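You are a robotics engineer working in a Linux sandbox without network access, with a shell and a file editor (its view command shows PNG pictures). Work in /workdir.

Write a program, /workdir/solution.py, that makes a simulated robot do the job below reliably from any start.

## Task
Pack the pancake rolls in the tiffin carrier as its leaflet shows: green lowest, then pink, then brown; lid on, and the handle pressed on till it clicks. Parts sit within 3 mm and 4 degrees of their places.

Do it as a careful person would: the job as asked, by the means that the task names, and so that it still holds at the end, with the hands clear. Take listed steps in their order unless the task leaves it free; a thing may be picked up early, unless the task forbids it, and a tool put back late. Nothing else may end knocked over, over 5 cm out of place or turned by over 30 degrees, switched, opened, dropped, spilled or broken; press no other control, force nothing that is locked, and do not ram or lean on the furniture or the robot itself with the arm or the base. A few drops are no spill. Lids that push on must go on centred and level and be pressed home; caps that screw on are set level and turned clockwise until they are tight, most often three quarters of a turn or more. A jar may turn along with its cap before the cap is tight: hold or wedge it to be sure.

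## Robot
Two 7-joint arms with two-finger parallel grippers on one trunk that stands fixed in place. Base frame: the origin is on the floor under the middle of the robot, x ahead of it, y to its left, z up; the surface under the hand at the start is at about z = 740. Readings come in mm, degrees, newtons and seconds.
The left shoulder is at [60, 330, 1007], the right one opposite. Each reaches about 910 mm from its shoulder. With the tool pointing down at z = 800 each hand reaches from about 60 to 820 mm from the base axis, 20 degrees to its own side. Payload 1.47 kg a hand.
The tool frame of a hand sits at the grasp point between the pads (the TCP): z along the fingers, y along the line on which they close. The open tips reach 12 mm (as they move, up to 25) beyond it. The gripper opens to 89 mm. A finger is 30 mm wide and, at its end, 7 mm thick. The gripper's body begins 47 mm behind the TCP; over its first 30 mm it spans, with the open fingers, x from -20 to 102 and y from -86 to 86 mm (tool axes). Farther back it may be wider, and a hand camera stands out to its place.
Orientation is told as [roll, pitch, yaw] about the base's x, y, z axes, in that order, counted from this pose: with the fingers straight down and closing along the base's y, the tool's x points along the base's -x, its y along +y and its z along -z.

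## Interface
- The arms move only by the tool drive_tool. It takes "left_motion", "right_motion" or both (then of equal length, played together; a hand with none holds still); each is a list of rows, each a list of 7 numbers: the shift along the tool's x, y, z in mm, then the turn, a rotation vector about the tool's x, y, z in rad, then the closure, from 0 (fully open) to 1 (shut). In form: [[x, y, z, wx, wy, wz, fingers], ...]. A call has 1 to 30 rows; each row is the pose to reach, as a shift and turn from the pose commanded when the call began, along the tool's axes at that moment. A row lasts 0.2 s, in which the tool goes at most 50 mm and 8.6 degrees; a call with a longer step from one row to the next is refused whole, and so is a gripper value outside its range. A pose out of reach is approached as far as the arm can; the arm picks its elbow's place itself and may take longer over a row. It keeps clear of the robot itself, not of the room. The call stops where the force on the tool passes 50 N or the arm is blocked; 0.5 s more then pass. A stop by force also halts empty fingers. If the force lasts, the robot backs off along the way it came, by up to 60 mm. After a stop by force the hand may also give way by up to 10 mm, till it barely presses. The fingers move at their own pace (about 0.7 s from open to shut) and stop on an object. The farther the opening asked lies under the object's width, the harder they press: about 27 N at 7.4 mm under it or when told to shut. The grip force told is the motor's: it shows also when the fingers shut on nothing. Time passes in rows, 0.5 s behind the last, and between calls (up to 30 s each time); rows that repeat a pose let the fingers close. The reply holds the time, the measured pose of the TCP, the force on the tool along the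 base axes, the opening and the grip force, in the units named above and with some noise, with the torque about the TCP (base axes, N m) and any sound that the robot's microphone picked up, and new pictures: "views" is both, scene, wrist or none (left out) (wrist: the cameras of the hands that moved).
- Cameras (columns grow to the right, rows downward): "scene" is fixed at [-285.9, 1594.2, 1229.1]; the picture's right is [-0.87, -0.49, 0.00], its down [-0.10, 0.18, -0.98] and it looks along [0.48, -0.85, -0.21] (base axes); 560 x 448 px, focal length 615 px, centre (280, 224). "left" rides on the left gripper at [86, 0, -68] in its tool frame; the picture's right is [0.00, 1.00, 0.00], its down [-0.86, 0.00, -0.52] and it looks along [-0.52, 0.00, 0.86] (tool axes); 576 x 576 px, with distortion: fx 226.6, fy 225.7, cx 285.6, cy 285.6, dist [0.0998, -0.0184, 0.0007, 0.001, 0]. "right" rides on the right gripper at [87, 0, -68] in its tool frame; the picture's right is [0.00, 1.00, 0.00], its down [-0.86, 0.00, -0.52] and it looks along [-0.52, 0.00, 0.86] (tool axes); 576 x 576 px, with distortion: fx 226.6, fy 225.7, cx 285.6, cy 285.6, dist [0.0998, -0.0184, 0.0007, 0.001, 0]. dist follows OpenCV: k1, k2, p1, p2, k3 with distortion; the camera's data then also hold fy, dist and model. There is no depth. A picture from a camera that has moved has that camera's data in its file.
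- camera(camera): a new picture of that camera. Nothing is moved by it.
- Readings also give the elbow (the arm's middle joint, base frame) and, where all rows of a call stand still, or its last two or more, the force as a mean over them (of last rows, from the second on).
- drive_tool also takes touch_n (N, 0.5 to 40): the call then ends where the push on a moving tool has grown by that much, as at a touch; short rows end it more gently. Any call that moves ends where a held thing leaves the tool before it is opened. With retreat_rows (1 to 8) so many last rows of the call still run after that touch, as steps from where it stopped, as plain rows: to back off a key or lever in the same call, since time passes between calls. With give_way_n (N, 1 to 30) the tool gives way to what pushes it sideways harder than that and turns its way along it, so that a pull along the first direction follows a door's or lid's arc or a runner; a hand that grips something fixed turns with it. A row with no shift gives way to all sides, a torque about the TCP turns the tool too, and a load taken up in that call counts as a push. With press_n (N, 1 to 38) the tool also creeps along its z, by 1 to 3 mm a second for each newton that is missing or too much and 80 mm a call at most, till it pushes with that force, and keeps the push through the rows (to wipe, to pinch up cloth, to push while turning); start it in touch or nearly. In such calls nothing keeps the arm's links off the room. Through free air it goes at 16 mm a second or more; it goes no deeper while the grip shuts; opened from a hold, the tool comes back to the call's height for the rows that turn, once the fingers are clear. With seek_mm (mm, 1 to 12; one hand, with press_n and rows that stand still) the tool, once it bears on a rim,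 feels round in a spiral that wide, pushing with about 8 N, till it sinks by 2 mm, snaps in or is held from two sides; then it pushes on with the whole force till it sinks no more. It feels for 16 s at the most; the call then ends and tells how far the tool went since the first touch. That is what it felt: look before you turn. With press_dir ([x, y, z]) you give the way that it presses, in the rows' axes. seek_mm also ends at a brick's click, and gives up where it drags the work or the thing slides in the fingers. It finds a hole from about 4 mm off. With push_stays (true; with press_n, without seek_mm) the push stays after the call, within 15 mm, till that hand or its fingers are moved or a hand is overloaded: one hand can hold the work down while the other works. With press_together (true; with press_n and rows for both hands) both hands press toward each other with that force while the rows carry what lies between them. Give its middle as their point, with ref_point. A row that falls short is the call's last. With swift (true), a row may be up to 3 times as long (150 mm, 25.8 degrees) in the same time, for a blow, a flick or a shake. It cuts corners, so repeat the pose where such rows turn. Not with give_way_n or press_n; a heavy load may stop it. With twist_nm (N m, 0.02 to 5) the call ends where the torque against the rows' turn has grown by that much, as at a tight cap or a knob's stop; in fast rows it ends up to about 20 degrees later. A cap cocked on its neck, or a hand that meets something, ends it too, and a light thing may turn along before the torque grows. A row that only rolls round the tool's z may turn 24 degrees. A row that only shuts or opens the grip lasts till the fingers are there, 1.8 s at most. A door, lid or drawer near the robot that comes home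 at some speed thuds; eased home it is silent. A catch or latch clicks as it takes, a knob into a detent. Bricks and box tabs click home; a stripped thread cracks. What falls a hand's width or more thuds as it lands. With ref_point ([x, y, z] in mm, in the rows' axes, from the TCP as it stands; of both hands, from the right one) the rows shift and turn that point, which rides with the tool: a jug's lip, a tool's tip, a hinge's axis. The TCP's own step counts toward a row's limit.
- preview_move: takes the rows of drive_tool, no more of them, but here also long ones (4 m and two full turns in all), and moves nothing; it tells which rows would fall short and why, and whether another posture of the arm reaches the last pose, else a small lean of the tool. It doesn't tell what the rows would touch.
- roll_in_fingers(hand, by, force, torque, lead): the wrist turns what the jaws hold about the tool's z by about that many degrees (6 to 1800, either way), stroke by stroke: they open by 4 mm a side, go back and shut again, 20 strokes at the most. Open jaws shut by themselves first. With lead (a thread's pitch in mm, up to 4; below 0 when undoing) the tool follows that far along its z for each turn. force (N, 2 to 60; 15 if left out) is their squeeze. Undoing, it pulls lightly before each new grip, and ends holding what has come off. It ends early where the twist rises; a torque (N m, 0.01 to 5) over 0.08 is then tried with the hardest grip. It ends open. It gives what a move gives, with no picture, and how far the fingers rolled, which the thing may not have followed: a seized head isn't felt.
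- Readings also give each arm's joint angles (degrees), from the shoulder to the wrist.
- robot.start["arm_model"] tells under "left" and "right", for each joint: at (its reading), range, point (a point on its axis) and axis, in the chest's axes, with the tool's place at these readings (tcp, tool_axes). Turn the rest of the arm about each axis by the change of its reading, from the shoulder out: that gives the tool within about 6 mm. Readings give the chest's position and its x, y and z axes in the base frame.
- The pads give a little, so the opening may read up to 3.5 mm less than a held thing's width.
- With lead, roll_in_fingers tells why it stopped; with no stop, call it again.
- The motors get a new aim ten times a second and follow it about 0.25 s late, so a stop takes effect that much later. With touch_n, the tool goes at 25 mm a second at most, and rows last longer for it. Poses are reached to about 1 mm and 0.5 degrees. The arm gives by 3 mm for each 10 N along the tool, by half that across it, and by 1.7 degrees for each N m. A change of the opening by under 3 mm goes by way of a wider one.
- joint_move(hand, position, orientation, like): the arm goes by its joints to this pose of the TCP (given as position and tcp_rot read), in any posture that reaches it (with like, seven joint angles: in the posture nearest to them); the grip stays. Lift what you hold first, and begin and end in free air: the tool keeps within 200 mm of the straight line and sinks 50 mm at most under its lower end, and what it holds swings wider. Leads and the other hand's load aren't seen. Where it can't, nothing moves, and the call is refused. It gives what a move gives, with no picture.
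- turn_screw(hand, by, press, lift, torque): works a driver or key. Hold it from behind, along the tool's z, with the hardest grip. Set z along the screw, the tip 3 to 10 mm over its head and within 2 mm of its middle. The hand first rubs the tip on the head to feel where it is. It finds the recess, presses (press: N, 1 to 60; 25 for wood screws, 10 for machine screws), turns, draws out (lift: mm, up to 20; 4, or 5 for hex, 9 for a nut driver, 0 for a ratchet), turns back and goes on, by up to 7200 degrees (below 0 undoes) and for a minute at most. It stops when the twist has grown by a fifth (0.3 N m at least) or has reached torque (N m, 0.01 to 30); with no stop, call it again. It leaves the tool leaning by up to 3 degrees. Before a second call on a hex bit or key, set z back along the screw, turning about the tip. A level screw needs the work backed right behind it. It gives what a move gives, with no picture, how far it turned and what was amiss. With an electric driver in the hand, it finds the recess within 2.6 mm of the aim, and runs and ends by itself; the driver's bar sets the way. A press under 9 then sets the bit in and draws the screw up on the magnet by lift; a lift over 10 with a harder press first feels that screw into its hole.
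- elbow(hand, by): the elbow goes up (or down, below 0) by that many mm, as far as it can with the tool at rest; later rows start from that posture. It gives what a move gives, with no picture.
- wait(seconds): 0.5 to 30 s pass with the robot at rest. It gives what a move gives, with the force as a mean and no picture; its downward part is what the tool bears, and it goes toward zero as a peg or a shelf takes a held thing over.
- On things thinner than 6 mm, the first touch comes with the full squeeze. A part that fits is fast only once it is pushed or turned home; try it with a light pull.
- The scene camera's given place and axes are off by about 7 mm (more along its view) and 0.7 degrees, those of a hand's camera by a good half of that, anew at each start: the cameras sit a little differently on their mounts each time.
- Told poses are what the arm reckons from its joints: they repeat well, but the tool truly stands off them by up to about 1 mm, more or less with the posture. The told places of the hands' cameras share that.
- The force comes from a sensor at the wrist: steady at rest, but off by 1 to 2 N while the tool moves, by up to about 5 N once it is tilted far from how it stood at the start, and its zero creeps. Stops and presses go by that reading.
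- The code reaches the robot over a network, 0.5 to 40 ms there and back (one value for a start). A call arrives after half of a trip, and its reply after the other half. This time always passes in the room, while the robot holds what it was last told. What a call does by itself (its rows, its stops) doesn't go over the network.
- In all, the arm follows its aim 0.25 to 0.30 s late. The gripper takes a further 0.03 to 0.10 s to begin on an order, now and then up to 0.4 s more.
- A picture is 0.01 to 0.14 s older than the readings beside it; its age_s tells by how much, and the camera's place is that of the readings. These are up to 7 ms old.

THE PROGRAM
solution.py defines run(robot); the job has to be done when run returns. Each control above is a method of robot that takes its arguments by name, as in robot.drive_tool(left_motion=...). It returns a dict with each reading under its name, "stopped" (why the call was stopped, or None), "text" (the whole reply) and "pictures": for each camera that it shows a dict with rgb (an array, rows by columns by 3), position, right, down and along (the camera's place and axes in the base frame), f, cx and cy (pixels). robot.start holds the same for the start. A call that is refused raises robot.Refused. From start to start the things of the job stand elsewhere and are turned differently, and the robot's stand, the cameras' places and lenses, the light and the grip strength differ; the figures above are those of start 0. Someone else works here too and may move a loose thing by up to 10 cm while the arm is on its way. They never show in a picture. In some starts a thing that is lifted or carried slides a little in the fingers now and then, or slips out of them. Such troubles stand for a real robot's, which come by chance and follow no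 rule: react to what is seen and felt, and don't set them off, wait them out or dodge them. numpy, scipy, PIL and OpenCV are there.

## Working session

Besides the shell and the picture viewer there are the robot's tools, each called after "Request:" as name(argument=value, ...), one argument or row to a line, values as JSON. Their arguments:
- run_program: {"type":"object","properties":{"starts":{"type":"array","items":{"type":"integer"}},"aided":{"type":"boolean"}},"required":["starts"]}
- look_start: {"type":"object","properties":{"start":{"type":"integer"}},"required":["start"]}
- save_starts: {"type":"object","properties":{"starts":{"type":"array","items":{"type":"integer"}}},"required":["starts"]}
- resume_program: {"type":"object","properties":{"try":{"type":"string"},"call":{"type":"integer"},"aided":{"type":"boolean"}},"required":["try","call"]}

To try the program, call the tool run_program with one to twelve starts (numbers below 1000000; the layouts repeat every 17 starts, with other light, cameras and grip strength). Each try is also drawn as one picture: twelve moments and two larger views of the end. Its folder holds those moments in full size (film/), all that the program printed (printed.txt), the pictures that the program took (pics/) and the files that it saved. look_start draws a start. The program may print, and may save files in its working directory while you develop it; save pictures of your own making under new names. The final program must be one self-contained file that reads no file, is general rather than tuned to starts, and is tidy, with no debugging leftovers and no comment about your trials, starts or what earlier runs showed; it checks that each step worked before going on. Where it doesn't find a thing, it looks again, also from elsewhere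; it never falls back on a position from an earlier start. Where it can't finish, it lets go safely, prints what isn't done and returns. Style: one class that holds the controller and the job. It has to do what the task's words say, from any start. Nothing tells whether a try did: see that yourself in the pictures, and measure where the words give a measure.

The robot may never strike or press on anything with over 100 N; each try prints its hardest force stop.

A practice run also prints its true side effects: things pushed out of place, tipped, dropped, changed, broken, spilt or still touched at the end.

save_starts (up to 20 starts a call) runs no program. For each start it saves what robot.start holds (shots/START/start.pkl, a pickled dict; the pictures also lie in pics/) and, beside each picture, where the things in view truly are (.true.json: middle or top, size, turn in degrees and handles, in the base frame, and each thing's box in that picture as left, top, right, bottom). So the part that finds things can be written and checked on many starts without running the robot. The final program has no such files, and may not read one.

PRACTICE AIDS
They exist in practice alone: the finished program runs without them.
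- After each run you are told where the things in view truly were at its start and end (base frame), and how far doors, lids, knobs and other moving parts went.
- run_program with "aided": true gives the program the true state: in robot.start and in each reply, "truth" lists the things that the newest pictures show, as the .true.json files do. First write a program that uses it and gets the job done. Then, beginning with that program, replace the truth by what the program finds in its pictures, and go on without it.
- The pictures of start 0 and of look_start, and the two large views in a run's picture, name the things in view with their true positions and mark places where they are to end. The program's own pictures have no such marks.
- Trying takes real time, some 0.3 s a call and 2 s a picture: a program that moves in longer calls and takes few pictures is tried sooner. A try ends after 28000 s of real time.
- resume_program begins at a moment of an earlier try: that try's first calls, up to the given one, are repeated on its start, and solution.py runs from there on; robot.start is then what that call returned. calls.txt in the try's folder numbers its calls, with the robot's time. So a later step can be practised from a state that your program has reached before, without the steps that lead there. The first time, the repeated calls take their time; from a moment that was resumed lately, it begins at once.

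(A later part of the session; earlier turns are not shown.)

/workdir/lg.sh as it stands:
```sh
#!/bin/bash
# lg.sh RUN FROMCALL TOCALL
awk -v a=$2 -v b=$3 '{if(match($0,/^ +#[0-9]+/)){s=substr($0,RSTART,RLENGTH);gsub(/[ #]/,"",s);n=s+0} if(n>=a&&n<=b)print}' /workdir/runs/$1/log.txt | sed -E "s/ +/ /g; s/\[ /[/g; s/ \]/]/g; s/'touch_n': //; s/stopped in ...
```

Request:
run_program(
  starts=[17,18,21,24,27,28,29,30,33,23,32,20],
  aided=true,
)

```text
start 17: the program ran to its end; ended at 1242 s after 741 calls; force stops 0; side effects: none; picture: runs/031_start17/film.png
truly, at the start (base frame, mm): carrier frame middle [485.0, 60.0, 830.0], turned -86.0 degrees; enamel tin middle [543.0, 280.0, 766.0], turned -135.0 degrees; green pancake roll middle [745.0, 44.0, 752.0], turned 74.0 degrees; green pancake roll middle [579.0, -120.0, 756.0], turned 148.0 degrees; green pancake roll middle [325.0, -117.0, 752.0], turned 90.0 degrees; enamel tin middle [543.0, 460.0, 766.0], turned -135.0 degrees; pink pancake roll middle [518.0, -206.0, 756.0], turned -161.0 degrees; pink pancake roll middle [424.0, -350.0, 752.0], turned -21.0 degrees; pink pancake roll middle [651.0, -218.0, 756.0], turned -77.0 degrees; enamel tin middle [717.0, 280.0, 766.0], turned -135.0 degrees; brown pancake roll middle [687.0, -423.0, 752.0], turned 38.0 degrees; brown pancake roll middle [619.0, 87.0, 752.0], turned -96.0 degrees; brown pancake roll middle [587.0, -305.0, 756.0], turned -20.0 degrees; enamel lid middle [717.0, 460.0, 762.0], turned -90.0 degrees; carrier handle middle [728.0, -220.0, 778.0], turned -90.0 degrees; white parts tray middle [618.0, -220.0, 746.0], turned -90.0 degrees
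truly, at the end (base frame, mm): carrier frame middle [486.0, 60.0, 830.0], turned -86.0 degrees; enamel tin middle [486.0, 60.0, 767.0], turned 94.0 degrees; enamel tin middle [486.0, 61.0, 812.0], turned 94.0 degrees; enamel tin middle [485.0, 61.0, 857.0], turned 94.0 degrees; enamel lid middle [485.0, 60.0, 891.0], turned -37.0 degrees; carrier handle middle [486.0, 60.0, 936.0], turned -87.0 degrees; red parts tray middle [630.0, 370.0, 746.0], turned -90.0 degrees; white parts tray middle [618.0, -220.0, 746.0], turned -90.0 degrees
Once more: the green has left the hand.
Once more: the green has left the hand.
Once more: the green has left the hand.
Once more: the fingers missed the green.
Once more: the green has left the hand.
Once more: the green has left the hand.
Once more: the green has left the hand.
The carrier is packed.

start 18: the program ran to its end; ended at 1305 s after 744 calls; force stops 0; side effects: none; picture: runs/031_start18/film.png
truly, at the start (base frame, mm): carrier frame middle [652.0, 112.0, 830.0], turned -96.0 degrees; enamel tin middle [593.0, 330.0, 766.0], turned -135.0 degrees; green pancake roll middle [494.0, 121.0, 752.0], turned -23.0 degrees; green pancake roll middle [559.0, -262.0, 756.0], turned -27.0 degrees; green pancake roll middle [776.0, 116.0, 752.0], turned 63.0 degrees; enamel tin middle [593.0, 510.0, 766.0], turned -135.0 degrees; pink pancake roll middle [628.0, -51.0, 756.0], turned 68.0 degrees; pink pancake roll middle [648.0, -153.0, 756.0], turned -108.0 degrees; pink pancake roll middle [765.0, -297.0, 756.0], turned 9.0 degrees; enamel tin middle [767.0, 330.0, 766.0], turned -135.0 degrees; brown pancake roll middle [411.0, -93.0, 752.0], turned 49.0 degrees; brown pancake roll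 middle [476.0, 35.0, 752.0], turned 137.0 degrees; brown pancake roll middle [404.0, -312.0, 752.0], turned 0.0 degrees; enamel lid middle [767.0, 510.0, 762.0], turned -90.0 degrees; carrier handle middle [719.0, -108.0, 778.0], turned -79.0 degrees; white parts tray middle [668.0, -170.0, 746.0], turned -90.0 degrees
truly, at the end (base frame, mm): carrier frame middle [652.0, 112.0, 830.0], turned -96.0 degrees; enamel tin middle [652.0, 113.0, 767.0], turned -96.0 degrees; enamel tin middle [653.0, 112.0, 812.0], turned 84.0 degrees; enamel tin middle [651.0, 113.0, 857.0], turned -95.0 degrees; enamel lid middle [651.0, 114.0, 891.0], turned -96.0 degrees; carrier handle middle [652.0, 112.0, 936.0], turned -95.0 degrees
Once more: the green has left the hand.
Once more: the green has left the hand.
Once more: the green has left the hand.
Once more: the green has left the hand.
Once more: the green has left the hand.
The carrier is packed.

start 21: the program ran to its end; ended at 14 s after 7 calls; force stops 0; side effects: none; picture: runs/031_start21/film.png
truly, at the start (base frame, mm): carrier frame middle [655.0, 120.0, 830.0], turned -90.0 degrees; enamel tin middle [593.0, 331.0, 766.0], turned -135.0 degrees; green pancake roll middle [493.0, 91.0, 752.0], turned -89.0 degrees; green pancake roll middle [582.0, -213.0, 756.0], turned 63.0 degrees; green pancake roll middle [598.0, -91.0, 756.0], turned -40.0 degrees; enamel tin middle [593.0, 511.0, 766.0], turned -135.0 degrees; pink pancake roll middle [517.0, -404.0, 752.0], turned -176.0 degrees; pink pancake roll middle [568.0, -284.0, 756.0], turned 0.0 degrees; pink pancake roll middle [674.0, -234.0, 756.0], turned -42.0 degrees; enamel tin middle [767.0, 331.0, 766.0], turned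 -135.0 degrees; brown pancake roll middle [497.0, -102.0, 752.0], turned -94.0 degrees; brown pancake roll middle [769.0, 113.0, 752.0], turned 80.0 degrees; brown pancake roll middle [474.0, -246.0, 752.0], turned -13.0 degrees; enamel lid middle [767.0, 511.0, 762.0], turned -90.0 degrees; carrier handle middle [778.0, -170.0, 778.0], turned -90.0 degrees; red parts tray middle [680.0, 421.0, 746.0], turned -90.0 degrees
truly, at the end (base frame, mm): carrier frame middle [655.0, 120.0, 830.0], turned -90.0 degrees; enamel tin middle [593.0, 331.0, 766.0], turned -135.0 degrees; green pancake roll middle [493.0, 91.0, 752.0], turned -89.0 degrees; green pancake roll middle [582.0, -213.0, 756.0], turned 63.0 degrees; green pancake roll middle [598.0, -91.0, 756.0], turned -40.0 degrees; enamel tin middle [593.0, 511.0, 766.0], turned -135.0 degrees; pink pancake roll middle [517.0, -404.0, 752.0], turned -176.0 degrees; pink pancake roll middle [568.0, -284.0, 756.0], turned 0.0 degrees; pink pancake roll middle [674.0, -234.0, 756.0], turned -42.0 degrees; enamel tin middle [767.0, 331.0, 766.0], turned -135.0 degrees; brown pancake roll middle [497.0, -102.0, 752.0], turned -94.0 degrees; brown pancake roll middle [769.0, 113.0, 752.0], turned 80.0 degrees; brown pancake roll middle [474.0, -246.0, 752.0], turned -13.0 degrees; enamel lid middle [767.0, 511.0, 762.0], turned -90.0 degrees; carrier handle middle [778.0, -170.0, 778.0], turned -90.0 degrees
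Not done: tin, green, tin, pink, tin, brown, lid, handle (the hand was stopped on its way).

start 24: the program ran to its end; ended at 909 s after 485 calls; force stops 0; side effects: none; picture: runs/031_start24/film.png
truly, at the start (base frame, mm): carrier frame middle [657.0, 108.0, 830.0], turned -89.0 degrees; enamel tin middle [593.0, 330.0, 766.0], turned -135.0 degrees; green pancake roll middle [509.0, 108.0, 752.0], turned -101.0 degrees; green pancake roll middle [578.0, -394.0, 752.0], turned -95.0 degrees; green pancake roll middle [624.0, -128.0, 756.0], turned -122.0 degrees; enamel tin middle [593.0, 510.0, 766.0], turned -135.0 degrees; pink pancake roll middle [801.0, -226.0, 756.0], turned 96.0 degrees; pink pancake roll middle [365.0, -110.0, 752.0], turned 125.0 degrees; pink pancake roll middle [675.0, -198.0, 756.0], turned 2.0 degrees; enamel tin middle [767.0, 330.0, 766.0], turned -135.0 degrees; brown pancake roll middle [421.0, -8.0, 752.0], turned -70.0 degrees; brown pancake roll middle [607.0, -35.0, 756.0], turned -12.0 degrees; brown pancake roll middle [728.0, -288.0, 756.0], turned 152.0 degrees; enamel lid middle [767.0, 510.0, 762.0], turned -90.0 degrees; carrier handle middle [785.0, -77.0, 776.0], turned -76.0 degrees; red parts tray middle [680.0, 420.0, 746.0], turned -90.0 degrees
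truly, at the end (base frame, mm): carrier frame middle [657.0, 108.0, 830.0], turned -89.0 degrees; enamel tin middle [657.0, 109.0, 767.0], turned 90.0 degrees; enamel tin middle [658.0, 107.0, 812.0], turned 90.0 degrees; enamel tin middle [657.0, 108.0, 857.0], turned -89.0 degrees; enamel lid middle [657.0, 107.0, 891.0], turned -88.0 degrees; carrier handle middle [657.0, 108.0, 936.0], turned -89.0 degrees
Once more: the pink has left the hand.
Once more: the hand was stopped on its way.
Once more: the carrier has been moved.
The carrier is packed.

start 27: the program ran to its end; ended at 929 s after 530 calls; force stops 0; side effects: none; picture: runs/031_start27/film.png
truly, at the start (base frame, mm): carrier frame middle [723.0, 63.0, 830.0], turned 94.0 degrees; enamel tin middle [593.0, 280.0, 766.0], turned -135.0 degrees; green pancake roll middle [568.0, -106.0, 756.0], turned -3.0 degrees; green pancake roll middle [562.0, -292.0, 756.0], turned 132.0 degrees; green pancake roll middle [675.0, -191.0, 756.0], turned 1.0 degrees; enamel tin middle [593.0, 460.0, 766.0], turned -135.0 degrees; pink pancake roll middle [495.0, 68.0, 752.0], turned -85.0 degrees; pink pancake roll middle [457.0, -214.0, 752.0], turned 84.0 degrees; pink pancake roll middle [676.0, -287.0, 756.0], turned -139.0 degrees; enamel tin middle [767.0, 280.0, 766.0], turned -135.0 degrees; brown pancake roll middle [568.0, -220.0, 756.0], turned -1.0 degrees; brown pancake roll middle [765.0, -153.0, 756.0], turned 50.0 degrees; brown pancake roll middle [585.0, -357.0, 756.0], turned 3.0 degrees; enamel lid middle [767.0, 460.0, 762.0], turned -90.0 degrees; carrier handle middle [763.0, -336.0, 776.0], turned -103.0 degrees; white parts tray middle [668.0, -220.0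, 746.0], turned -90.0 degrees
truly, at the end (base frame, mm): carrier frame middle [723.0, 63.0, 830.0], turned 94.0 degrees; enamel tin middle [723.0, 62.0, 767.0], turned 93.0 degrees; enamel tin middle [724.0, 62.0, 812.0], turned 93.0 degrees; enamel tin middle [723.0, 62.0, 857.0], turned -86.0 degrees; enamel lid middle [723.0, 62.0, 891.0], turned -130.0 degrees; carrier handle middle [723.0, 63.0, 936.0], turned -86.0 degrees
Once more: the brown has left the hand.
The carrier is packed.

start 28: the program ran to its end; ended at 439 s after 225 calls; force stops 0; side effects: none; picture: runs/031_start28/film.png
truly, at the start (base frame, mm): carrier frame middle [608.0, 70.0, 830.0], turned -90.0 degrees; enamel tin middle [543.0, 280.0, 766.0], turned -135.0 degrees; green pancake roll middle [497.0, -138.0, 756.0], turned 51.0 degrees; green pancake roll middle [710.0, -319.0, 756.0], turned -74.0 degrees; green pancake roll middle [641.0, -182.0, 756.0], turned 147.0 degrees; enamel tin middle [543.0, 460.0, 766.0], turned -135.0 degrees; pink pancake roll middle [401.0, 26.0, 752.0], turned -163.0 degrees; pink pancake roll middle [554.0, -312.0, 756.0], turned 35.0 degrees; pink pancake roll middle [625.0, -248.0, 756.0], turned 2.0 degrees; enamel tin middle [717.0, 280.0, 766.0], turned -135.0 degrees; brown pancake roll middle [385.0, -231.0, 752.0], turned 116.0 degrees; brown pancake roll middle [739.0, 119.0, 752.0], turned -22.0 degrees; brown pancake roll middle [584.0, -45.0, 752.0], turned 0.0 degrees; enamel lid middle [717.0, 460.0, 762.0], turned -90.0 degrees; carrier handle middle [745.0, -62.0, 776.0], turned -107.0 degrees; white parts tray middle [618.0, -220.0, 746.0], turned -90.0 degrees
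truly, at the end (base frame, mm): carrier frame middle [608.0, 70.0, 830.0], turned -90.0 degrees; enamel tin middle [608.0, 70.0, 767.0], turned 90.0 degrees; green pancake roll middle [608.0, 111.0, 761.0], turned 0.0 degrees; green pancake roll middle [710.0, -319.0, 756.0], turned -74.0 degrees; green pancake roll middle [568.0, -6.0, 752.0], turned 142.0 degrees; enamel tin middle [543.0, 460.0, 766.0], turned -135.0 degrees; pink pancake roll middle [395.0, 26.0, 752.0], turned -162.0 degrees; pink pancake roll middle [554.0, -312.0, 756.0], turned 35.0 degrees; pink pancake roll middle [625.0, -248.0, 756.0], turned 2.0 degrees; enamel tin middle [717.0, 280.0, 766.0], turned -135.0 degrees; brown pancake roll middle [385.0, -231.0, 752.0], turned 116.0 degrees; brown pancake roll middle [739.0, 119.0, 752.0], turned -22.0 degrees; brown pancake roll middle [470.0, 27.0, 752.0], turned -3.0 degrees; enamel lid middle [717.0, 460.0, 762.0], turned -90.0 degrees; carrier handle middle [745.0, -62.0, 776.0], turned -107.0 degrees; red parts tray middle [630.0, 370.0, 746.0], turned -90.0 degrees
Once more: the fingers met something beside the brown.
Once more: the fingers met something beside the brown.
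Once more: something has been moved at the tin.
Once more: the green has left the hand.
Once more: the green has left the hand.
Not done: green, tin, pink, tin, brown, lid, handle (no hand can take the green).

start 29: the program ran to its end; ended at 991 s after 565 calls; force stops 0; side effects: none; picture: runs/031_start29/film.png
truly, at the start (base frame, mm): carrier frame middle [608.0, 70.0, 830.0], turned -90.0 degrees; enamel tin middle [543.0, 280.0, 766.0], turned -135.0 degrees; green pancake roll middle [546.0, -123.0, 756.0], turned 14.0 degrees; green pancake roll middle [407.0, -110.0, 752.0], turned -19.0 degrees; green pancake roll middle [347.0, -352.0, 752.0], turned -111.0 degrees; enamel tin middle [543.0, 460.0, 766.0], turned -135.0 degrees; pink pancake roll middle [537.0, -224.0, 756.0], turned 109.0 degrees; pink pancake roll middle [476.0, -445.0, 752.0], turned 67.0 degrees; pink pancake roll middle [461.0, 81.0, 752.0], turned -118.0 degrees; enamel tin middle [717.0, 280.0, 766.0], turned -135.0 degrees; brown pancake roll middle [411.0, -197.0, 752.0], turned -78.0 degrees; brown pancake roll middle [621.0, -182.0, 756.0], turned 90.0 degrees; brown pancake roll middle [611.0, -333.0, 756.0], turned 44.0 degrees; enamel lid middle [717.0, 460.0, 762.0], turned -90.0 degrees; carrier handle middle [730.0, -212.0, 778.0], turned -90.0 degrees; white parts tray middle [620.0, -212.0, 746.0], turned -90.0 degrees
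truly, at the end (base frame, mm): carrier frame middle [608.0, 70.0, 830.0], turned -90.0 degrees; enamel tin middle [608.0, 70.0, 767.0], turned 89.0 degrees; enamel tin middle [608.0, 70.0, 812.0], turned 89.0 degrees; enamel tin middle [609.0, 70.0, 857.0], turned -90.0 degrees; enamel lid middle [609.0, 71.0, 891.0], turned -133.0 degrees; carrier handle middle [608.0, 70.0, 936.0], turned -90.0 degrees; red parts tray middle [630.0, 370.0, 746.0], turned -90.0 degrees; white parts tray middle [620.0, -212.0, 746.0], turned -90.0 degrees; red checked napkin middle [555.0, 636.0, 763.0], its own corners [[554.0, 731.0, 741.0], [655.0, 673.0, 741.0], [584.0, 586.0, 744.0], [464.0, 652.0, 741.0]], 19% lying open
Once more: the pink has left the hand.
Once more: the brown has left the hand.
The carrier is packed.

start 30: the program ran to its end; ended at 1783 s after 1098 calls; force stops 0; side effects: none; picture: runs/031_start30/film.png
truly, at the start (base frame, mm): carrier frame middle [416.0, -36.0, 830.0], turned -95.0 degrees; enamel tin middle [543.0, 180.0, 766.0], turned -135.0 degrees; green pancake roll middle [721.0, -380.0, 756.0], turned 82.0 degrees; green pancake roll middle [516.0, -342.0, 756.0], turned 86.0 degrees; green pancake roll middle [521.0, -251.0, 756.0], turned -73.0 degrees; enamel tin middle [543.0, 360.0, 766.0], turned -135.0 degrees; pink pancake roll middle [535.0, -168.0, 756.0], turned -180.0 degrees; pink pancake roll middle [518.0, -425.0, 756.0], turned -1.0 degrees; pink pancake roll middle [651.0, -195.0, 756.0], turned -108.0 degrees; enamel tin middle [717.0, 180.0, 766.0], turned -135.0 degrees; brown pancake roll middle [475.0, -503.0, 752.0], turned -177.0 degrees; brown pancake roll middle [715.0,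 -281.0, 756.0], turned 88.0 degrees; brown pancake roll middle [626.0, -363.0, 756.0], turned 65.0 degrees; enamel lid middle [717.0, 360.0, 762.0], turned -90.0 degrees; carrier handle middle [659.0, -75.0, 774.0], turned 16.0 degrees; white parts tray middle [619.0, -312.0, 746.0], turned -91.0 degrees
truly, at the end (base frame, mm): carrier frame middle [415.0, -34.0, 830.0], turned -97.0 degrees; enamel tin middle [415.0, -36.0, 767.0], turned 84.0 degrees; green pancake roll middle [410.0, -79.0, 761.0], turned 174.0 degrees; enamel tin middle [415.0, -36.0, 812.0], turned 84.0 degrees; pink pancake roll middle [411.0, -77.0, 806.0], turned 174.0 degrees; enamel tin middle [415.0, -35.0, 857.0], turned 82.0 degrees; enamel lid middle [415.0, -36.0, 891.0], turned 174.0 degrees; carrier handle middle [415.0, -34.0, 936.0], turned 83.0 degrees; red checked napkin middle [555.0, 536.0, 763.0], its own corners [[554.0, 631.0, 741.0], [655.0, 573.0, 741.0], [584.0, 486.0, 744.0], [464.0, 552.0, 741.0]], 19% lying open; white parts tray middle [619.0, -312.0, 746.0], turned -91.0 degrees; red parts tray middle [630.0, 270.0, 746.0], turned -90.0 degrees
Once more: the roll met something on its way into the tin.
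Once more: the roll met something on its way into the tin.
Once more: the roll met something on its way into the tin.
Once more: the roll met something on its way into the tin.
Once more: the roll met something on its way into the tin.
Once more: the roll met something on its way into the tin.
Once more: the green has left the hand.
Once more: the green has left the hand.
Once more: the roll met something on its way into the tin.
Once more: the pink needs another grip.
Once more: the pink needs another grip.
Once more: the pink has left the hand.
Once more: the hand was stopped on its way.
Once more: the brown has left the hand.
Once more: the brown has left the hand.
Once more: the brown has left the hand.
Once more: something has been moved at the brown.
Once more: the hand was stopped on its way.
Once more: the lid has left the hand.
The carrier is packed.

start 33: the program ran to its end; ended at 917 s after 505 calls; force stops 0; side effects: none; picture: runs/031_start33/film.png
truly, at the start (base frame, mm): carrier frame middle [744.0, 51.0, 830.0], turned 179.0 degrees; enamel tin middle [581.0, 270.0, 766.0], turned -129.0 degrees; green pancake roll middle [504.0, 90.0, 752.0], turned 104.0 degrees; green pancake roll middle [563.0, 5.0, 752.0], turned -23.0 degrees; green pancake roll middle [671.0, -155.0, 756.0], turned -174.0 degrees; enamel tin middle [564.0, 449.0, 766.0], turned -129.0 degrees; pink pancake roll middle [568.0, -163.0, 756.0], turned -2.0 degrees; pink pancake roll middle [570.0, -291.0, 756.0], turned 91.0 degrees; pink pancake roll middle [700.0, -244.0, 756.0], turned -159.0 degrees; enamel tin middle [755.0, 287.0, 766.0], turned -129.0 degrees; brown pancake roll middle [710.0, -321.0, 756.0], turned -59.0 degrees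; brown pancake roll middle [467.0, -161.0, 752.0], turned 102.0 degrees; brown pancake roll middle [585.0, -441.0, 752.0], turned -148.0 degrees; enamel lid middle [737.0, 466.0, 762.0], turned -84.0 degrees; carrier handle middle [778.0, -220.0, 778.0], turned -90.0 degrees; white parts tray middle [668.0, -220.0, 746.0], turned -90.0 degrees
truly, at the end (base frame, mm): carrier frame middle [744.0, 51.0, 830.0], turned 179.0 degrees; enamel tin middle [743.0, 52.0, 767.0], turned 178.0 degrees; enamel tin middle [743.0, 52.0, 812.0], turned 178.0 degrees; enamel tin middle [742.0, 52.0, 857.0], turned 178.0 degrees; enamel lid middle [741.0, 53.0, 891.0], turned -177.0 degrees; carrier handle middle [744.0, 51.0, 936.0], turned -2.0 degrees; red parts tray middle [659.0, 368.0, 746.0], turned -84.0 degrees
The carrier is packed.

start 23: the program ran to its end; ended at 916 s after 532 calls; force stops 0; side effects: none; picture: runs/031_start23/film.png
truly, at the start (base frame, mm): carrier frame middle [448.0, 41.0, 830.0], turned -3.0 degrees; enamel tin middle [564.0, 279.0, 766.0], turned -134.0 degrees; green pancake roll middle [604.0, -259.0, 756.0], turned 121.0 degrees; green pancake roll middle [517.0, -195.0, 756.0], turned -147.0 degrees; green pancake roll middle [653.0, -182.0, 756.0], turned -3.0 degrees; enamel tin middle [560.0, 459.0, 766.0], turned -134.0 degrees; pink pancake roll middle [626.0, -105.0, 756.0], turned -62.0 degrees; pink pancake roll middle [655.0, -474.0, 752.0], turned -75.0 degrees; pink pancake roll middle [697.0, 80.0, 752.0], turned -120.0 degrees; enamel tin middle [738.0, 283.0, 766.0], turned -134.0 degrees; brown pancake roll middle [423.0, -141.0, 752.0], turned 171.0 degrees; brown pancake roll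 middle [621.0, 102.0, 752.0], turned -107.0 degrees; brown pancake roll middle [511.0, -279.0, 756.0], turned 69.0 degrees; enamel lid middle [734.0, 463.0, 762.0], turned -89.0 degrees; carrier handle middle [326.0, -260.0, 774.0], turned 43.0 degrees; white parts tray middle [618.0, -220.0, 746.0], turned -90.0 degrees
truly, at the end (base frame, mm): carrier frame middle [448.0, 41.0, 830.0], turned -3.0 degrees; enamel tin middle [449.0, 41.0, 767.0], turned 177.0 degrees; enamel tin middle [449.0, 41.0, 812.0], turned 177.0 degrees; enamel tin middle [449.0, 41.0, 857.0], turned 178.0 degrees; enamel lid middle [450.0, 41.0, 891.0], turned -179.0 degrees; carrier handle middle [448.0, 41.0, 936.0], turned 177.0 degrees; red parts tray middle [649.0, 371.0, 746.0], turned -89.0 degrees; white parts tray middle [618.0, -220.0, 746.0], turned -90.0 degrees
Once more: the green has left the hand.
The carrier is packed.

start 32: the program ran to its end; ended at 961 s after 527 calls; force stops 0; side effects: none; picture: runs/031_start32/film.png
truly, at the start (base frame, mm): carrier frame middle [655.0, 6.0, 830.0], turned -89.0 degrees; enamel tin middle [593.0, 230.0, 766.0], turned -135.0 degrees; green pancake roll middle [556.0, -315.0, 756.0], turned 63.0 degrees; green pancake roll middle [443.0, -112.0, 752.0], turned -141.0 degrees; green pancake roll middle [624.0, -226.0, 756.0], turned 180.0 degrees; enamel tin middle [593.0, 410.0, 766.0], turned -135.0 degrees; pink pancake roll middle [454.0, -446.0, 752.0], turned 158.0 degrees; pink pancake roll middle [651.0, -145.0, 756.0], turned -40.0 degrees; pink pancake roll middle [673.0, -398.0, 756.0], turned -148.0 degrees; enamel tin middle [767.0, 230.0, 766.0], turned -135.0 degrees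; brown pancake roll middle [783.0, 28.0, 752.0], turned 33.0 degrees; brown pancake roll middle [532.0, -45.0, 752.0], turned -55.0 degrees; brown pancake roll middle [447.0, -218.0, 752.0], turned 101.0 degrees; enamel lid middle [767.0, 410.0, 762.0], turned -90.0 degrees; carrier handle middle [755.0, -183.0, 776.0], turned -88.0 degrees; white parts tray middle [668.0, -270.0, 746.0], turned -90.0 degrees
truly, at the end (base frame, mm): carrier frame middle [655.0, 6.0, 830.0], turned -89.0 degrees; enamel tin middle [655.0, 7.0, 767.0], turned 91.0 degrees; enamel tin middle [655.0, 6.0, 812.0], turned 90.0 degrees; enamel tin middle [656.0, 6.0, 857.0], turned -89.0 degrees; enamel lid middle [656.0, 7.0, 891.0], turned -86.0 degrees; carrier handle middle [655.0, 6.0, 936.0], turned -89.0 degrees; red checked napkin middle [605.0, 586.0, 763.0], its own corners [[604.0, 681.0, 741.0], [705.0, 623.0, 741.0], [634.0, 536.0, 744.0], [514.0, 602.0, 741.0]], 19% lying open
The carrier is packed.

start 20: the program ran to its end; ended at 854 s after 468 calls; force stops 0; side effects: none; picture: runs/031_start20/film.png
truly, at the start (base frame, mm): carrier frame middle [614.0, 63.0, 830.0], turned -8.0 degrees; enamel tin middle [543.0, 280.0, 766.0], turned -135.0 degrees; green pancake roll middle [449.0, 105.0, 752.0], turned -123.0 degrees; green pancake roll middle [390.0, -179.0, 752.0], turned -52.0 degrees; green pancake roll middle [363.0, -354.0, 752.0], turned -145.0 degrees; enamel tin middle [543.0, 460.0, 766.0], turned -135.0 degrees; pink pancake roll middle [399.0, 11.0, 752.0], turned -156.0 degrees; pink pancake roll middle [706.0, -447.0, 752.0], turned 160.0 degrees; pink pancake roll middle [520.0, -130.0, 756.0], turned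 -121.0 degrees; enamel tin middle [717.0, 280.0, 766.0], turned -135.0 degrees; brown pancake roll middle [518.0, -220.0, 756.0], turned -1.0 degrees; brown pancake roll middle [622.0, -106.0, 756.0], turned -99.0 degrees; brown pancake roll middle [564.0, -313.0, 756.0], turned -87.0 degrees; enamel lid middle [717.0, 460.0, 762.0], turned -90.0 degrees; carrier handle middle [735.0, -227.0, 778.0], turned 77.0 degrees; white parts tray middle [618.0, -220.0, 746.0], turned -90.0 degrees
truly, at the end (base frame, mm): carrier frame middle [614.0, 63.0, 830.0], turned -8.0 degrees; enamel tin middle [613.0, 63.0, 767.0], turned 171.0 degrees; enamel tin middle [614.0, 63.0, 812.0], turned 171.0 degrees; enamel tin middle [615.0, 64.0, 857.0], turned 172.0 degrees; enamel lid middle [615.0, 64.0, 891.0], turned 127.0 degrees; carrier handle middle [614.0, 63.0, 936.0], turned -9.0 degrees; red parts tray middle [630.0, 370.0, 746.0], turned -90.0 degrees; white parts tray middle [618.0, -220.0, 746.0], turned -90.0 degrees
The carrier is packed.
```

```bash
cd /workdir; export OMP_NUM_THREADS=1 OPENBLAS_NUM_THREADS=1; ./lg.sh 031_start21 1 8 330 | tail -7; cat > gf.py <<'EOF'
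"""Mean grip force and width for each carry of a roll; X = lost."""
import re,glob,sys,numpy as np
for d in sorted(glob.glob('runs/'+sys.argv[1])):
    o=[]; cur=None; prev=[]
    for l in open(d+'/log.txt'):
        m=re.match(r' +#(\d+) t\d+ (?:drive|elbow) (\w).* w (\S+) (\S+)',l)
        if m:
            x=(int(m[1]),m[2],float(m[3]),float(m[4])); prev=prev[-1:]+[x]
            if cur is not None: cur.append(x)
        if l.startswith('> pick_up'): kind=l.split()[2]
        if l.startswith(('> lay_roll','> put_aside')) and cur is None and kind in('green','pink','brown'): cur=list(prev)
        if cur and (l.startswith('> let_go') or l.startswith('> search '+kind)):
            f=[c[3] for c in cur]; o.append('%s%s%.1f/%.1f'%(kind[0],cur[0][1],np.mean([c[2] for c in cur]),np.mean(f)) if 'let_go' in l else 'X#%d%s%s[%s]'%(cur[0][0],kind[0],cur[0][1],' '.join('%.1f'%x for x in f[:7]))); cur=None
    print(d[9:],*o)
EOF
python gf.py '031*'; python gf.py '016*'
```

```text
 #2 t5 elbow l 0 {'by': -17.46829124328615} [540.1 240.1 1079.7] [0.1 -0.2 179.9] F [0.2 -0.1 -0.3] w 89.0 0.2 J [86 24 -93 94 24 87 -8] 
 #3 t7 l 8 [339.3 359.6 1046.4] [-0.1 0.3 179.9] F [0.1 0 0.1] w 89.0 0.0 J [122 51 -146 136 25 89 -35] 
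 #4 t10 joint r 0 {'position': [540, -240, 1080.0], 'orientation': [0, 0, 180], 'like': [89, 16, -88, 97, 16, 82, 0]} [455.4 -274.6 1130.2] [-4.6 -28.6 101.1] F [1 0.9 0.3] w 89.0 0.2 J [18 -15 -23 109 22 88 74] ['the right forearm leant on something, up to 64 N', 'hardest press of base, trunk or arm so far: 48 N', 'stopped (rig
 #5 t10 r 8 [454.3 -275.8 1128.5] [-4.4 -28.3 101.8] F [1.1 0.7 0.1] w 89.0 0.1 J [18 -15 -23 109 22 88 74] ['the right forearm leant on something, up to 50 N', 'hardest press of base, trunk or arm so far: 50 N', 'stopped in row 2 (right hand): the arm was blocked (forearm on something outside); the commanded pose is now t']
!! survey RuntimeError('the hand was stopped on its way')
 #6 t14 r 8 [409.6 -305.3 1091.4] [-2 -17.5 133.2] F [0.2 -0.2 -0.7] w 89.0 0.0 J [13 -16 -15 112 9 94 45] ['the right forearm leant on something, up to 67 N', 'hardest press of base, trunk or arm so far: 67 N', 'stopped in row 8 (right hand): the arm was blocked (forearm on something outside); the commanded pose is now t']
END frame [655.0, 120.0] -90 ['#5 the hand was stopped on its way'] calls 7 pics 0 t 14.0 cpu 0 elbow -351.9
start17 X#110gl[0.5 0.1 0.0 0.1 0.0] X#131gl[1.8 0.0 0.1 0.1 0.1] gl24.5/1.5 X#179gr[1.0 0.1 0.0 0.1 0.0] X#251gl[0.7 0.1 0.0 0.1 0.1] X#277gr[0.7 0.0 0.1 0.0 0.1] gl24.5/0.9 X#388gr[1.4 0.1 0.0 0.2 0.1] gl24.9/1.0 pr24.5/1.5 pr24.8/1.6 pr24.4/1.8 br24.5/1.4 bl24.9/1.3 br24.4/1.8
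start18 gl23.9/0.9 gr25.3/0.9 X#174gl[1.1 0.2 0.0 0.1 0.1] gr25.2/1.0 X#248gl[1.4 0.9 1.2 0.1 0.1 0.0 0.1] X#337gl[1.2 0.2 0.1 0.1 0.0] X#357gl[1.3 0.0 0.2 0.0 0.2] X#377gl[1.2 0.1 0.1 0.0 0.0] gr25.5/1.3 pr25.3/0.8 pr24.9/1.1 pr25.3/1.0 br25.1/1.1 br25.3/0.7 bl25.3/1.0
start20 gr25.2/0.9 gr25.6/0.7 gl25.4/1.2 pr24.9/1.2 pr25.2/1.0 pl25.4/1.0 br24.4/1.9 br24.8/1.7 br25.2/1.5
start21
start23 gr24.5/1.8 X#142gr[0.9 0.9 0.0 0.0 0.1 0.1 0.0] gr24.8/1.7 gr25.5/0.5 pl25.5/1.2 pr25.2/1.3 pr25.5/0.9 br24.8/2.0 br24.8/1.8 bl25.4/1.0
start24 gr25.1/1.1 gr25.7/1.1 gl25.6/1.0 X#222pr[1.8 0.0 0.1 0.0 0.1] pr24.4/2.0 pr25.1/2.1 pr25.1/1.1 br24.8/1.6 bl25.7/1.3 bl24.4/1.7
start27 gr25.2/1.1 gr24.1/0.6 gl25.5/1.0 pr25.2/1.1 pr24.8/1.9 pl25.6/1.0 br25.2/1.2 X#404br[0.7 0.0 0.0 0.0 0.2] br25.2/1.1 bl24.5/0.7
start28 bl25.1/1.1 gr25.2/0.9 X#183gr[1.0 0.2 0.0 0.0 0.0] X#206gl[1.0 1.2 0.0 0.0 0.0 0.0 0.1]
start29 gr25.1/1.3 gr25.1/1.2 gr25.5/1.0 pl25.5/1.1 pr25.1/1.3 X#252pr[1.8 0.0 0.0 0.1 0.0] pr24.7/1.1 br25.5/1.2 br24.2/0.5 X#413br[1.3 1.0 1.1 0.1 0.1 0.1 0.0] br25.7/1.7
start30 gr23.1/0.9 gr23.4/1.5 X#335gr[1.0 0.5 1.2 0.8 1.3 1.1 0.1] X#372gl[0.2 0.0 0.1 0.0 0.0] gr24.1/0.8 pr25.2/1.0 pr24.6/1.0 pr24.8/1.7 X#622pr[2.1 0.0 0.1 0.1 0.1] pr25.2/0.8 pl25.3/1.3 X#726br[1.9 1.9 1.6 0.9 0.0 0.0 0.0] br25.2/2.2 br25.3/0.8 X#866br[1.1 1.0 0.1 0.1 0.0 0.1 0.1] X#920br[0.7 0.1 0.1 0.1 0.1] br24.1/1.0
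start32 bl25.2/1.2 gr25.2/1.4 gr24.9/1.8 gr25.2/1.3 pl24.9/1.9 pr24.9/0.8 pr25.2/1.1 bl24.4/1.9 bl24.9/1.5 br24.4/2.0
start33 gl25.3/1.1 gl24.3/1.8 gl24.3/0.8 pl25.3/0.9 pr25.6/1.2 pr24.9/0.8 bl25.3/0.9 br25.3/1.6 br24.9/0.7
start14 gr24.8/0.7 gr24.3/1.9 gr24.8/1.7 pr24.8/1.5 pr24.8/1.3 pl24.8/1.6 br24.4/1.4 br24.8/1.6 bl24.8/1.7
start15 bl24.8/1.4 gr24.8/2.0 gr24.8/1.8 gr24.0/2.3 pl24.8/1.6 pr24.8/1.9 X#355pr[0.6 1.2 0.7 0.9 0.9 0.0 0.2] pr24.0/0.6
start2 gr24.4/2.0 gr24.1/2.0 gr24.7/1.3 pl24.8/1.7 pr24.1/2.4 pr24.4/2.1 br24.8/1.3 bl24.8/1.2 bl24.4/2.1 br23.8/2.7
start26 gr24.9/0.6 gr24.6/1.5 gr24.8/1.6 gl24.8/1.6 pr24.8/1.5 pr24.5/0.9 pr24.8/1.3 br24.8/1.8 br24.8/0.7 br25.2/1.0
start3
start5 gr24.8/1.3 gr23.9/1.8 gl24.8/1.8 pr24.8/1.5 pr24.8/0.8 pl24.8/1.6 br24.5/1.5 br24.5/1.5 bl24.8/1.6
start6 gr24.8/1.4 gr24.5/1.7 gr24.8/1.4 pl24.8/1.4 pr24.5/1.5 pr24.8/1.3 br24.7/1.5 bl24.8/1.6 X#508br[0.4 0.4 0.1 0.0 0.1 0.0 0.2]
start8 gl24.8/1.7 gr24.0/2.4 gr24.3/1.6 pr25.0/0.9 pr24.8/1.8 pr24.0/2.5 br24.8/1.6 br24.0/2.3
```

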